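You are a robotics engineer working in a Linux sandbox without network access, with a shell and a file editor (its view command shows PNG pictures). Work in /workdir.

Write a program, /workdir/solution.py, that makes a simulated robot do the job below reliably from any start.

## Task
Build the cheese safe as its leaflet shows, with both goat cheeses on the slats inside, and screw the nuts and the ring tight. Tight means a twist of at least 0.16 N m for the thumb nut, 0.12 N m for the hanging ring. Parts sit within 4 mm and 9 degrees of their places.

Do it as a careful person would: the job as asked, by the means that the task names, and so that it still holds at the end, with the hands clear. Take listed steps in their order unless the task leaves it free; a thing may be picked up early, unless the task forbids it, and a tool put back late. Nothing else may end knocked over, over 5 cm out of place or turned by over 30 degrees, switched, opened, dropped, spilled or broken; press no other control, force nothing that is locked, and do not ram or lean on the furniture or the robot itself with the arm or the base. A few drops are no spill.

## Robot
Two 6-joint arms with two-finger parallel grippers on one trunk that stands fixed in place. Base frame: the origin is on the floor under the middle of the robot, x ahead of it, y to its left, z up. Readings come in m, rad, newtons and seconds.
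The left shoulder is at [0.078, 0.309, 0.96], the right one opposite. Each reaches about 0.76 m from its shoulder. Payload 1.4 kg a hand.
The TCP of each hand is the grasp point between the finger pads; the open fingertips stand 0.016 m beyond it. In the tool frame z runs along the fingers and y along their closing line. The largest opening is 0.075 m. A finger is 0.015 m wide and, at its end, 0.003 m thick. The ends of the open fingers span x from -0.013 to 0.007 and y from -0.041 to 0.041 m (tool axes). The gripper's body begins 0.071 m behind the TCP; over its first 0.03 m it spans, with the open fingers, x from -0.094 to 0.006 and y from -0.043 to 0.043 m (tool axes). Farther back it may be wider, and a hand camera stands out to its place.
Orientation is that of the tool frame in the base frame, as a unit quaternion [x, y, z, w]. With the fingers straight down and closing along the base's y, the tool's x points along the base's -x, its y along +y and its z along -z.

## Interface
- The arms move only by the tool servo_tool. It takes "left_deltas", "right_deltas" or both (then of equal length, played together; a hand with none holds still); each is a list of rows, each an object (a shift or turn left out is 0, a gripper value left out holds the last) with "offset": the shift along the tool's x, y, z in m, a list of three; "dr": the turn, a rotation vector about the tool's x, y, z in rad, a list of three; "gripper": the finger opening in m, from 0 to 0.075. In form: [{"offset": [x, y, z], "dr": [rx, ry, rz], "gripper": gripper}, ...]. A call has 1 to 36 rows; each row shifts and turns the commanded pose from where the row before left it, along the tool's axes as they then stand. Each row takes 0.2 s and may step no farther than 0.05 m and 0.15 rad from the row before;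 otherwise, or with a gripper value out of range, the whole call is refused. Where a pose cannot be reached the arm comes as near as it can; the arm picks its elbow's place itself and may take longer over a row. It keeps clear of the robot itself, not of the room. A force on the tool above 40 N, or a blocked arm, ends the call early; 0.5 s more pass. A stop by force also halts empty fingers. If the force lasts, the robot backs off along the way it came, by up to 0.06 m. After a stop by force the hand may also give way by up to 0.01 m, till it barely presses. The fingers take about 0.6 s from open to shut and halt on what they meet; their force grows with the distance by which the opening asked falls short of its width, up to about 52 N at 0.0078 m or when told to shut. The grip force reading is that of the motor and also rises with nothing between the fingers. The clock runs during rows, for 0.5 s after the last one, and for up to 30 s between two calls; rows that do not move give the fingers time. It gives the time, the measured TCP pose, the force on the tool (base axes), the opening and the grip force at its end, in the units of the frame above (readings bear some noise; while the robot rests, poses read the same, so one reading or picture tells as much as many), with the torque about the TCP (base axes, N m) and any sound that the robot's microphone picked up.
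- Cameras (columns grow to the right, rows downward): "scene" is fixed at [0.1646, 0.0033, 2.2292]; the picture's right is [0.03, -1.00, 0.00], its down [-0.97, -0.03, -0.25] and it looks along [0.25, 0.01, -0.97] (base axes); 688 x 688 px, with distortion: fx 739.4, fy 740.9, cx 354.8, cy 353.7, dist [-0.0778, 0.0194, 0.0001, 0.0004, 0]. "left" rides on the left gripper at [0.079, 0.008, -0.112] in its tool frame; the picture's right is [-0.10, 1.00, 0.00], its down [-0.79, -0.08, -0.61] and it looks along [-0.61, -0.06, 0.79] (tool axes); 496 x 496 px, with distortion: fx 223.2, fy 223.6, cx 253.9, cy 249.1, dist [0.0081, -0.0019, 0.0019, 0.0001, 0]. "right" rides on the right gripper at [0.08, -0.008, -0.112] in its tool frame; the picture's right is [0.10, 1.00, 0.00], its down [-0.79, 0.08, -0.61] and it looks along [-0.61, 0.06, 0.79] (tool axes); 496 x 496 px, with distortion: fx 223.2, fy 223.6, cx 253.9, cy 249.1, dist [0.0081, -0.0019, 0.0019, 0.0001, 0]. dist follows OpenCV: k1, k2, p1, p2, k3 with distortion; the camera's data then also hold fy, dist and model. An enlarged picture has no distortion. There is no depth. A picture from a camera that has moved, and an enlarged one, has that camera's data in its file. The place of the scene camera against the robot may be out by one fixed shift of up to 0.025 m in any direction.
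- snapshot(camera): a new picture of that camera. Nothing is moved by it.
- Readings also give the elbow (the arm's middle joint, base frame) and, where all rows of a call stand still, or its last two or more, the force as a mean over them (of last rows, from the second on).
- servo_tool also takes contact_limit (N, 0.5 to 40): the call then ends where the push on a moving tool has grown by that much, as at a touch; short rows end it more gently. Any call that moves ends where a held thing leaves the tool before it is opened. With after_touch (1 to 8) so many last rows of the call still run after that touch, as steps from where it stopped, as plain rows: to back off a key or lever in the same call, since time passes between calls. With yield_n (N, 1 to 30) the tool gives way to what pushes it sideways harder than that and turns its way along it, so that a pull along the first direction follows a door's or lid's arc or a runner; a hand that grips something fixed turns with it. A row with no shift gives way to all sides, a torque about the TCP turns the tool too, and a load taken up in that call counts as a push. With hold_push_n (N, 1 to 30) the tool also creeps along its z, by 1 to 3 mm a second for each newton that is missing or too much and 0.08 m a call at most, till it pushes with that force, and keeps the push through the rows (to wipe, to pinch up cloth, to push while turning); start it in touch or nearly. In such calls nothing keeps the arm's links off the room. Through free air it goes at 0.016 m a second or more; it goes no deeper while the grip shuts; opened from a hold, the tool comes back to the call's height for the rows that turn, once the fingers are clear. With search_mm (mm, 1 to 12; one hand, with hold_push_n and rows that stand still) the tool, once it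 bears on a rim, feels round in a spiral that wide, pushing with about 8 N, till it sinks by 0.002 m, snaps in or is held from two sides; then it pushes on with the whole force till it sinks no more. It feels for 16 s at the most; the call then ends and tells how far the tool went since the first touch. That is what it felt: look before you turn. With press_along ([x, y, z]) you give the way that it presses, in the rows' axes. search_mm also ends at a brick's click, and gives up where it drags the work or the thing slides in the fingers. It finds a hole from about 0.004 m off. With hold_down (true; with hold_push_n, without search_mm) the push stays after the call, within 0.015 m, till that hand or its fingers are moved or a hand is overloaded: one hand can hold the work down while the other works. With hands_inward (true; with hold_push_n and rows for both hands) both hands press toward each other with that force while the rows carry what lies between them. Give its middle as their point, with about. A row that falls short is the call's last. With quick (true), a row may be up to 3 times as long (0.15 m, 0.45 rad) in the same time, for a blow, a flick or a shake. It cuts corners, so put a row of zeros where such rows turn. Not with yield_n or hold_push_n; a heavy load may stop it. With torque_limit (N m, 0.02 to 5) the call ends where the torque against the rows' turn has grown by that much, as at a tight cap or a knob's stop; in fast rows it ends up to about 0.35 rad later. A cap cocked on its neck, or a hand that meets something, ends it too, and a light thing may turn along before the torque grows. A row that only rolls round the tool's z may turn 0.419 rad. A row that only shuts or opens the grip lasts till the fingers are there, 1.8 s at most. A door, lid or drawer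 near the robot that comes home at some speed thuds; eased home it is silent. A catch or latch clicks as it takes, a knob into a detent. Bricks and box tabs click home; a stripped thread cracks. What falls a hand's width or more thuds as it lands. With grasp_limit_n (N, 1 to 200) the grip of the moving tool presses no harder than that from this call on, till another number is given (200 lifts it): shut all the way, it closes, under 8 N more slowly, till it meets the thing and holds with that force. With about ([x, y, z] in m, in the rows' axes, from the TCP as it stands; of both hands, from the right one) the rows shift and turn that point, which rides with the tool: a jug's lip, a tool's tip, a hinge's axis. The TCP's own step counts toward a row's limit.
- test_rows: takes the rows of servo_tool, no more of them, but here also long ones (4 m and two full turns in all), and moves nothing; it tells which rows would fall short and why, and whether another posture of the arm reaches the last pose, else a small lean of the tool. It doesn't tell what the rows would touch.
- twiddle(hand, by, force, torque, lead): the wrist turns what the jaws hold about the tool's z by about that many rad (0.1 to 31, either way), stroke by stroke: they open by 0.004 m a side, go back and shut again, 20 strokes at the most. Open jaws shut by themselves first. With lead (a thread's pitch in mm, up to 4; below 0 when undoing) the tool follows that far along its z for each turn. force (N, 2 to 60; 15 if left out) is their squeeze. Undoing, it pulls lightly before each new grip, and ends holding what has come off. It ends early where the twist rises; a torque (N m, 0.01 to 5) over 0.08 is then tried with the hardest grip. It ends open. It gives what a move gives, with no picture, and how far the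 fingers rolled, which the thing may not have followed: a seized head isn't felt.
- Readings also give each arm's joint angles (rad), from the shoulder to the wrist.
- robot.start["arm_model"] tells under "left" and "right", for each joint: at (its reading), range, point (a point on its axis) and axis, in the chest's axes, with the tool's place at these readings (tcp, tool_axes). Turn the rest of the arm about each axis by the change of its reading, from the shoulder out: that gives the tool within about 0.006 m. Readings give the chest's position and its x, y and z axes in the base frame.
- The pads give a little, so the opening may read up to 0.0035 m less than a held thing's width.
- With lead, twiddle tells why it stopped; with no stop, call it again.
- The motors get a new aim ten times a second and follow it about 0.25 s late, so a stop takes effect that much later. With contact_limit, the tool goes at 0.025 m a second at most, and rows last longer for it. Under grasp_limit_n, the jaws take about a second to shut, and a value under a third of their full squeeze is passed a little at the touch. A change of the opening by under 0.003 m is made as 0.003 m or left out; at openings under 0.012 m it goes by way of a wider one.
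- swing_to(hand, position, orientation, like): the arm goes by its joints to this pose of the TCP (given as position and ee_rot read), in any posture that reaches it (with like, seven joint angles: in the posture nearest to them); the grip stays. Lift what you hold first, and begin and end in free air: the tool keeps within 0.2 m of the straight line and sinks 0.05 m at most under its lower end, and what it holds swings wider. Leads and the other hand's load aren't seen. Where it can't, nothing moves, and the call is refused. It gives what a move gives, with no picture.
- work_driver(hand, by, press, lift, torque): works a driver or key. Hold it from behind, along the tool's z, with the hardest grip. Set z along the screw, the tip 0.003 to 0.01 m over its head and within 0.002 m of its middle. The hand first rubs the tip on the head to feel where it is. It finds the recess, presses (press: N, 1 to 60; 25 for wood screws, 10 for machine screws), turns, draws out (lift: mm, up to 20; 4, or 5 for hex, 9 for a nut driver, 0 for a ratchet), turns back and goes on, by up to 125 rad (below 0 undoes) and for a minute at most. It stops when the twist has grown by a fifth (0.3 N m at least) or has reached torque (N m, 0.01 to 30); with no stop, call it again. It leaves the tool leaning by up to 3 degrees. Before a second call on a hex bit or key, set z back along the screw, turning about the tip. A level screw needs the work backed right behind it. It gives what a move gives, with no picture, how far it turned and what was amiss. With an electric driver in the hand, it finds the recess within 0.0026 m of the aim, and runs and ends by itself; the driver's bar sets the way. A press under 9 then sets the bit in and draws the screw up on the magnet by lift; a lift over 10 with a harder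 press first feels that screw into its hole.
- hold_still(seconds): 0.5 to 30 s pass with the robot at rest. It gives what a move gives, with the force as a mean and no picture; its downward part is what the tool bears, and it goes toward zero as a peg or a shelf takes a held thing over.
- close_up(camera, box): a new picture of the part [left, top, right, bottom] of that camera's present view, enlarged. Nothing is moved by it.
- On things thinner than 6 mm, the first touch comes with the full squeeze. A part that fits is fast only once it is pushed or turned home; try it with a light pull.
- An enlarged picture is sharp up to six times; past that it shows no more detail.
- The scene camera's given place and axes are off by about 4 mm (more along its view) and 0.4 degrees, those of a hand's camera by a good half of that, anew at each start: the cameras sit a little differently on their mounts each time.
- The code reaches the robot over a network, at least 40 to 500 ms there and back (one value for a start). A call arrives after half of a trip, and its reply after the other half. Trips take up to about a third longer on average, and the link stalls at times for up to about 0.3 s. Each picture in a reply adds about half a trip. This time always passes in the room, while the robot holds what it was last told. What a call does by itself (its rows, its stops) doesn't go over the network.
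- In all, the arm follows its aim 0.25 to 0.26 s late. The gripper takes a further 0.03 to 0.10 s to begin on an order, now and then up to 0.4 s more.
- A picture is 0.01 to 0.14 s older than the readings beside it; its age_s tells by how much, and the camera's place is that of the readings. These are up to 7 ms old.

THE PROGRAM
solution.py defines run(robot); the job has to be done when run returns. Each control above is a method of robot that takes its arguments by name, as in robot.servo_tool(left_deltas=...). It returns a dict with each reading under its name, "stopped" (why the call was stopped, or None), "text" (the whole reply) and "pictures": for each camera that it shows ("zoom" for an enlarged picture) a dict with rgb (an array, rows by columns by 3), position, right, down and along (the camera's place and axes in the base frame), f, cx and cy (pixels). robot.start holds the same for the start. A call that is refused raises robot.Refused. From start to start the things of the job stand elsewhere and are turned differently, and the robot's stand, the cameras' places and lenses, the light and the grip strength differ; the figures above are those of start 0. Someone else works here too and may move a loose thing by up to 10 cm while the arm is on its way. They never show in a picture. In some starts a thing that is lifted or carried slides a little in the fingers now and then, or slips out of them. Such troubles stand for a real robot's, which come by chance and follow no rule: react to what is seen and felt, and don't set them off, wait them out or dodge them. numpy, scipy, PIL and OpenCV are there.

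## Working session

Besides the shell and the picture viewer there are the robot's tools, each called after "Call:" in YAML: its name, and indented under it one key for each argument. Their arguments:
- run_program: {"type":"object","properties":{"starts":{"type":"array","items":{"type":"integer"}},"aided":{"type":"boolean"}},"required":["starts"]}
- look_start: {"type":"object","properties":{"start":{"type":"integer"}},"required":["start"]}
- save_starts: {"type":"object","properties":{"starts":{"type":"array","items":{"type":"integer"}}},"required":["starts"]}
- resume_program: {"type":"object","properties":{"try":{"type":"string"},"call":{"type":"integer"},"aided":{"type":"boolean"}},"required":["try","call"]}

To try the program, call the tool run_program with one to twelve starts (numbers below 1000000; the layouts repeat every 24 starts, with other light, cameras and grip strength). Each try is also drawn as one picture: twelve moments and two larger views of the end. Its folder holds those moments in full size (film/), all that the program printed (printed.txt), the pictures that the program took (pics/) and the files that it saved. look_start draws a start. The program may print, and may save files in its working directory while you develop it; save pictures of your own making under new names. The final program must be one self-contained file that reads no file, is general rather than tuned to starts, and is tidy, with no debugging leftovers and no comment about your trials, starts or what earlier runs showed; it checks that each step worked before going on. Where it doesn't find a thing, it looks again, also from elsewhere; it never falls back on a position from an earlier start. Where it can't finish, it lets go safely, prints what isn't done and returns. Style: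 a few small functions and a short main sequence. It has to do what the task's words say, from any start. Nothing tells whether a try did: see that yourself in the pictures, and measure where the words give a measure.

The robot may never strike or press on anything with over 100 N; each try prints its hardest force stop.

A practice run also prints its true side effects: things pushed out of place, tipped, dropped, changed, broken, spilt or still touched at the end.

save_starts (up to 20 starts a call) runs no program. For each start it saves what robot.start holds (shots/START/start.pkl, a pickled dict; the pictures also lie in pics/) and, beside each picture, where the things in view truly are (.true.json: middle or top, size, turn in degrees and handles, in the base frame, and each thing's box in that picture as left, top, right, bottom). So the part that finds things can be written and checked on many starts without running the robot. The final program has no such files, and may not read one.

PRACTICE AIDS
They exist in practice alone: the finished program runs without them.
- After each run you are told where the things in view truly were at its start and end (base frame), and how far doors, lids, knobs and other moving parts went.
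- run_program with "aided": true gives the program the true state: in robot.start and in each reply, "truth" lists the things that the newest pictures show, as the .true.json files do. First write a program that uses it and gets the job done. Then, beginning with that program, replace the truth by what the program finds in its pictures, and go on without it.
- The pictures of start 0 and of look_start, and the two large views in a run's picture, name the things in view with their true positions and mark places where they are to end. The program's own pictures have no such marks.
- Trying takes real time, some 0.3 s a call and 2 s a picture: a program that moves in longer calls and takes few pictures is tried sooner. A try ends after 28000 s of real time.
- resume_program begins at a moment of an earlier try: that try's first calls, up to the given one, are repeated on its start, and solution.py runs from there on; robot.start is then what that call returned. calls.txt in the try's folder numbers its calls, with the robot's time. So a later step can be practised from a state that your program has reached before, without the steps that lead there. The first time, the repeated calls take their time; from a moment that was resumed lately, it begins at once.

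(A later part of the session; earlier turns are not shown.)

```bash
cd /workdir; ls; wc -l src/*.py; ls runs | tail -15
```

```text
__pycache__
build.sh
dbg.sh
dev.py
devhead.py
e1.py
e2.py
e3.py
e4.py
e5.py
e6.py
ed.py
explib.py
kin.py
m1.py
m2.py
m3.py
m4.py
m5.py
m6.py
m7.py
m8.py
m9.py
mk.sh
mont.py
pics
runs
rv.py
shots
solution.py
src
start0
strip.py
tmp
tools.py
tw.sh
xlib.py
   205 src/a_geom.py
   278 src/b_shapes.py
   319 src/c_vision.py
   139 src/d_arm.py
   159 src/e_find.py
   120 src/f_ways.py
   181 src/g_grips.py
   221 src/h_cell.py
   149 src/i_survey.py
   233 src/j_carry.py
    92 src/k_base.py
   149 src/l_screw.py
   106 src/m_fetch.py
   110 src/y_job.py
    12 src/z_main.py
  2473 total
035_start159
035_start160
036_start149
037_start161
037_start162
037_start163
037_start166
037_start168
037_start169
037_start174
037_start175
037_start177
037_start180
037_start188
037_start191
```

```bash
cd /workdir; cat src/h_cell.py src/y_job.py src/z_main.py
```

```text
# ---------------------------------------------------------------- the robot at its table

STOCK = dict(leaflet=1, roof=1, base=1, rack=1, post=4, cheese=2, slat=4, nut=4, ring=1)


class Cell:
    """The robot, the things that it knows of, and the plain moves and looks."""

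    def __init__(self, robot):
        self.robot, self.belief, self.things, self.kept_free = robot, Belief(), [], []
        self.arms = [Arm(robot, name, self.belief) for name in ("left", "right")]
        self.scene = self.belief.add(Camera(robot, "scene"), spread(15, 0.35))
        self.trunk, self.floor = [Body("robot", np.eye(4), shape=shape) for shape in TRUNK], Body("room", flat(0, 0), shape=FLOOR)
        self.stock = [self.belief.add(Body(kind, np.eye(4)), spread(1, 1)) for kind, count in STOCK.items() for _ in range(count)]
        self.base = next(body for body in self.stock if body.kind == "base")
        self.edge, self.ends, self.upset = 0.0, (-1.0, 1.0), False
        for arm in self.arms:
            arm.park = min((arm.park + (more * arm.side, 0, 0, 0, 0, 0) for more in (0, 0.3, 0.6)), key=lambda q: hides(arm, q, self.scene))
        self.troubles = (Failed, robot.Refused, ValueError, LookupError, cv2.error)

    def measure_table(self, view):
        edge, *self.ends = table_bounds(view, self.bodies())
        self.edge = min([edge] + [body.p[0] for body in self.things])
        self.floor.local = flat(self.edge, 0)

    def inset(self, points):
        """How far these points lie inside the table's outline."""
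        return np.min([points[..., 0] - self.edge, points[..., 1] - self.ends[0], self.ends[1] - points[..., 1]], 0)

    @property
    def safe(self):
        return [self.base] + [body for body in self.things if body.seat is not None]

    @property
    def slots(self):
        return [rack.T @ pose(vec(0, y, z) * MM) for rack in self.loose("rack") for y, z in RACK_SLOTS]

    def other(self, arm):
        return self.arms[arm is self.arms[0]]

    def bodies(self):
        return self.things + self.trunk + [self.floor] + [body for arm in self.arms for body in arm.bodies]

    def obstacles(self, arm):
        return [body for body in self.things if body is not arm.held] + self.trunk + self.other(arm).bodies

    def loose(self, kind):
        return [body for body in self.things if body.kind == kind and body.seat is None]

    def unpack_rack(self):
        """From now on the panels count as things of their own."""
        rack, = self.loose("rack")
        rack.shape = EMPTY_RACK
        for y, z in RACK_SLOTS:
            panel = self.belief.add(Body("panel", pose(vec(0, y, z) * MM), rack), spread((1.5, 0.7, 0.2), (0.7, 0.2, 0.3)))
            self.belief.attach(panel, None)
            self.things.append(panel)
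            self.stock.append(panel)

    def send(self, rows, **options):
        """Plays rows, given by arm, and tells why they were stopped. An arm may fall a little short of their end, but no more."""
        count = max(map(len, rows.values()))
        for first in range(0, count, 36):
            deltas = {arm.name + "_deltas": (own + [{}] * (count - len(own)))[first:first + 36] for arm, own in rows.items()}
            reply = self.robot.servo_tool(**deltas, **options)
            for arm in self.arms:
                arm.read(reply)
            trace("sent", rows, reply)
            if cut := reply["stopped"] or "out of reach" in reply["text"]:
                break
        lags = {arm: difference(arm.aim, arm.reading) for arm in rows}
        for arm, lag in lags.items():
            arm.aim = arm.reading if cut else nudged(arm.aim, 0.3 * np.clip(lag, -spread(2, 0.5), spread(2, 0.5)))
            if arm.held:
                self.belief.loosen(arm.held, spread(0.3, 0.3))
        if cut and not reply["stopped"] and any((np.abs(lag) > spread(12, 6)).any() for lag in lags.values()):
            raise Failed("an arm does not get where it should")
        return reply["stopped"]

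    def move(self, arm, postures, speed=1.0, gap=None):
        """Takes the arm through postures in free air; the fingers go to gap on the way."""
        if leeway(np.array(postures)).min() < -0.08:
            raise Failed(f"the {arm.name} arm does not reach that far")
        rows = arm.rows(postures, speed) + [{}, {}]
        if gap is not None:
            rows[0]["gripper"] = gap
        stopped = self.send({arm: rows})
        if arm.has_lost:
            raise Failed(f"the {arm.held.kind} has slipped out")
        if stopped:
            raise Failed(f"the {arm.name} arm was stopped: {stopped}")

    def slide(self, arm, tool, speed=0.5, gap=None):
        self.move(arm, arm.line(tool), speed, gap)

    def travel(self, arm, goal, gap=None):
        """Goes to a posture by a free way; the other arm gives way if it has to."""
        arm.hand.shape = arm.hand.shape if gap is None else hand_shape(round(gap / MM))
        way = route(self, arm, goal)
        if way is None and not self.other(arm).parked:
            self.park(self.other(arm))
            way = route(self, arm, goal)
        if way is None:
            raise Failed(f"no free way for the {arm.name} arm")
        if np.abs(np.array(way) - arm.q).max() > 0.01 or gap is not None:
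            self.move(arm, way, 0.8 if arm.held else 1.0, gap)

    def park(self, arm):
        """Takes the arm out of the way; a hand that holds something stays over the table."""
        aside = arm.tool(np.r_[0.2 * arm.side, arm.q[1:]])
        goals = [arm.posture(shifted(aside, rise * EZ)) for rise in (0, 0.06, 0.12)] if arm.held else [arm.park] * (not arm.parked)
        for goal in goals:
            if leeway(goal) > 0 and (way := route(self, arm, goal)) is not None:
                return self.move(arm, way)

    def make_room(self, arm, tools):
        """Sends the other arm away if it is near the hand at any of these poses."""
        if clearance(arm, arm.posture(np.array(tools)), self.other(arm).bodies, hand_shape(75)).min() < FAR - MM:
            self.park(self.other(arm))

    def jostle(self, *bodies):
        """Allows for what carrying or touching may have done to these bodies."""
        for body in bodies:
            self.belief.loosen(body, on_table(1.5, 0.5) * (1, 1, 0, 0, 0, 1) if body is self.base else spread(1.2, 1.2))

    def refit(self, views, subjects, together):
        """Corrects what is believed by these pictures, and gives the merit of each subject that they show."""
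        belief, bodies, step = self.belief, self.bodies(), np.zeros(len(self.belief.P))
        for group in [subjects] if together else [[body] for body in subjects]:
            if max(stray(belief, view, group[0]) for view in views) > 10 * MM:
                rough = rough_step(belief, views, group, bodies)
                belief.nudge(rough)
                step += rough
        belief.nudge(-step)
        pairs = fit(belief, views, [body for body in self.things if body.kind != "leaflet"], bodies, first_step=step)
        scores = {body: merit(pairs, views, body, bodies) for body in subjects}
        trace("look", self, views, subjects, list(scores.values()), False)
        return {body: score for body, score in scores.items() if score is not None}

    def settle(self, views, subjects, together=False):
        """Tells whether the subjects are about where they are believed to be, and learns from the pictures if so.
        Where one fits worse than it did, it is tried whether it has shifted, on the table or between the fingers."""
        belief, before = self.belief, self.belief.state()
        trace("before", self, views, subjects)
        start, scores = before, self.refit(views, subjects, together)
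        for body in [body for body in scores if scores[body] < body.merit - 0.12 and not together]:
            best, local = belief.state(), body.local
            belief.restore(start)
            if body.parent in self.arms:
                belief.loosen(body, spread((7, 0.5, 7), (1.5, 7, 1.5)), body.parent.T[:3, :3])
            else:
                belief.loosen(body, on_table(8, 4) if body.seat is None else spread(3, 3))
            loosened, trial = belief.state(), self.refit(views, subjects, together)
            if trial.get(body, 0) > max(scores.get(body, 0) + 0.04 + 10 * body.way_from(local), 1.15):
                start, scores = loosened, trial
                trace("shifted", body.kind)
            else:
                belief.restore(best)
        judged = [score for body, score in scores.items() if body is not subjects[0].parent or subjects[0] not in scores]
        if (np.median if together else min)(judged or [not together]) < 0.9:
            belief.restore(before)
            return False
        for body, score in scores.items():
            body.merit = score
        return True

    def relocate(self, views, subjects, guesses, doubt, axes=np.eye(3), least=1.1):
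        """Fits the first subject anew from each guess, with the others riding on it. Keeps the best fit if it is good.
        In a hand, a fit counts for less the farther the part would have moved."""
        before, results, body, local = self.belief.state(), [], subjects[0], subjects[0].local
        for T, share in itertools.product(guesses, (1, 0.25)):
            self.belief.put(body, T, body.parent, share * doubt, axes)
            score = np.median(list(self.refit(views, subjects, True).values()) or [0])
            score -= min(5 * body.way_from(local), 0.2) * (body.parent in self.arms)
            results.append((score * stands_free(body, body.T, [other for other in self.things if other not in subjects]), self.belief.state()))
            self.belief.restore(before)
        score, state = best_of(results)
        trace("relocated", body.kind, *[float(result[0]) for result in results])
        if score > least:
            self.belief.restore(state)
        return score > least

    def find_in_hand(self, views, part, least=1.1):
        """Finds out how a part lies between the fingers: it may have turned or slid, and a post held by its corners may have twisted."""
        tool, size = part.parent.T, part.shape.high - part.shape.low
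        askew = wrap(np.arctan2(*(tool[:3, 1] @ part.T[:3, 1::-1])), np.pi / 2)
        twists = (0, askew, askew - np.sign(askew) * np.pi / 2) if part.kind == "post" and abs(askew) > 8 * DEG else (0,)
        guesses = [turn(angle * DEG * tool[:3, 1], tool[:3, 3]) @ part.T @ turn(twist * EZ) for twist in twists for angle in (0, 15, -15, 30, -30, 50, -50, 80, -80)]
        guesses += [shifted(part.T, share * size.max() * part.T[:3, size.argmax()]) for share in (0.11, -0.11, 0.22, -0.22)]
        return self.relocate(views, [part], guesses, spread((8, 2, 8), (3, 8, 3)), tool[:3, :3], least)

    def check_way_round(self, views, part):
        """A post or a nut looks much the same when it is turned round, so its grooves or its collar are checked by themselves."""
        if part.kind == "post" and any([read_grooves(self.belief, view, part, self.bodies()) for view in views]):
            raise Failed("the post's grooves face another way")
        if part.kind == "nut" and part.seat is None:
            before, usual = self.belief.state(), part.merit
            self.belief.relabel(part, turn(np.pi * EX, 8.7 * MM * EZ))
            self.belief.loosen(part, spread(1, 1))
            other_way = self.refit(views, [part], True).get(part, 0)
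            trace("way round", usual, other_way)
            if other_way > max(usual + 0.08, 1.35):
                part.merit = 0
                raise Failed("the nut's collar faces the other way")
            self.belief.restore(before)

    def expect(self, cameras, subjects, points=None):
        """Takes a close picture of the subjects with each camera; they have to be about where they are believed to be."""
        points = np.vstack([carry(body.T, body.shape.corners) for body in subjects]) if points is None else points
        part, held = subjects[0], subjects[0].parent in self.arms
        for _ in range(2):
            views, usual = [camera.zoom(points, 0.17 if camera is self.scene else 0.45) for camera in cameras], min(part.merit - 0.1, 1.45)
            fits = self.settle(views, subjects)
            if held and (part.merit < usual or not fits) and self.find_in_hand(views, part, max(fits * part.merit + 0.08, 1.2)):
                fits = self.settle(views, subjects)
            if fits and (part.merit > (1.0 if part.kind == "cheese" else 1.12) or not held):
                return self.check_way_round(views, part)
        part.merit = 0
        raise Failed(f"the {part.kind} is not where it should be")



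# ---------------------------------------------------------------- the job

def advance(cell, kind):
    """One step with a part of this kind: a carry to its seat or to a better place to take it from, or screwing it down."""
    if kind in KNURL and (started := [part for part in cell.safe if part.kind == kind and not part.tight]):
        return screw_down(cell, started[0])
    holder = next((arm for arm in cell.arms if arm.held), None)
    parts = [holder.held] if holder else cell.loose(kind)
    if not parts:
        raise Failed(f"a {kind} is not found")
    ends = [seat_spot(cell, parts[0], cell.base.T @ SEATS[kind][k]) for k in open_seats(cell, kind) if parts[0].kind == kind]
    leg = held_leg(cell, holder, ends) if holder else first_leg(cell, parts, ends)
    if leg is None:
        return fetch(cell, parts)
    seat = inverse(cell.base.T) @ leg.target
    if not holder:
        take(cell, leg)
    if leg.goal is None:
        return set_down(cell, leg.arm, leg.target)
    (start_thread if kind in KNURL else insert)(cell, leg.arm, seat)
    cell.expect([leg.arm.camera], [leg.part, cell.base], carry(leg.part.T, leg.part.shape.corners * 1.3))
    trace("seated", kind, difference(seat, leg.part.local) / spread(1, 1))
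    if not note_seated(cell, leg.part):
        raise Failed(f"the {kind} is not in its seat")


def undone(cell):
    """The kinds of parts that are still to be fitted, in the leaflet's order."""
    done = [part.kind for part in cell.safe if part.tight or part.kind not in KNURL]
    return [kind for kind in SEATS if done.count(kind) < len(SEATS[kind])]


def check_load(cell, arm):
    part, arm.held.merit = arm.held, 2.0
    points = np.r_[carry(part.T, part.shape.corners * 1.3), arm.p + 0.03 * np.array(CORNERS)]
    if not cell.find_in_hand([arm.camera.zoom(points, 0.6), cell.scene.zoom(points, 0.17)], part):
        raise Failed(f"the {part.kind} is not seen in the hand")


def free_hands(cell):
    """Takes the hands away from what they touch, and finds out what they still hold."""
    for arm in cell.arms:
        arm.mishaps, arm.errand = arm.mishaps + [arm.errand] * (arm.errand is not None), None
        if arm.has_lost:
            part, arm.held = arm.held, None
            cell.belief.attach(part, None)
            cell.things.remove(part)
        if arm.held:
            draw_back(cell, arm, lift_of(cell, arm.held))
            check_load(cell, arm)
        elif clearance(arm, arm.q[None], cell.things + missing(cell))[0] < 0.015:
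            cell.send({arm: [dict(gripper=min(arm.gap + 12 * MM, 0.075))]})
            draw_back(cell, arm, 0.05)


def persist(cell, step, *details, tries=8):
    """Repeats a step till it tells that its work is done. After a step that went wrong, first finds out anew where everything is."""
    failures = 0
    for _ in range(150):
        try:
            if cell.upset:
                free_hands(cell)
                take_stock(cell)
            for arm in cell.arms:
                arm.errand = None
            done = step(cell, *details)
            failures, cell.upset = 0, False
        except cell.troubles as trouble:
            trace("trouble", repr(trouble))
            done, failures, cell.upset = False, failures + 1, True
            if failures == tries:
                raise Failed(trouble) from trouble
        if not cell.upset: trace("step", cell, step.__name__, undone(cell)[:1])
        if done:
            return
    raise Failed("the work makes no headway")


def lay_out(cell):
    """Brings the base within reach, and all parts. Where the base is in the way of that, it goes to one side."""
    for y in cell.base.p[1] + vec(0, 0.09, -0.07):
        with contextlib.suppress(Failed):
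            persist(cell, bring_base, y)
            return persist(cell, fetch_awkward, tries=3)


def build(cell):
    """Does the next step of the leaflet. Tells whether all are done."""
    for kind in undone(cell)[:1]:
        advance(cell, kind)
    return not undone(cell)


def lower_and_leave(cell):
    """Leaves what a hand still holds on whatever lies under it, and takes the arms away."""
    for arm in cell.arms:
        if arm.held:
            way = arm.line(shifted(arm.T, -0.4 * EZ), spacing=2 * MM)
            free = (clearance(arm, way, cell.obstacles(arm)) > 0) & (leeway(way) > 0)
            cell.move(arm, way[:np.cumprod(free).sum() + 1], 0.3)
            let_go(cell, arm)
        cell.park(arm)


def stand_clear(cell):
    for step in [free_hands] * cell.upset + [empty_hands, lower_and_leave]:
        with contextlib.suppress(*cell.troubles):
            step(cell)



def run(robot):
    cell = Cell(robot)
    try:
        persist(cell, first_survey, tries=3)
        lay_out(cell)
        persist(cell, build)
        print("The cheese safe is built.")
    except Failed as trouble:
        print(f"Giving up: {trouble}. Not done: {', '.join(undone(cell))}.")
    stand_clear(cell)
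```

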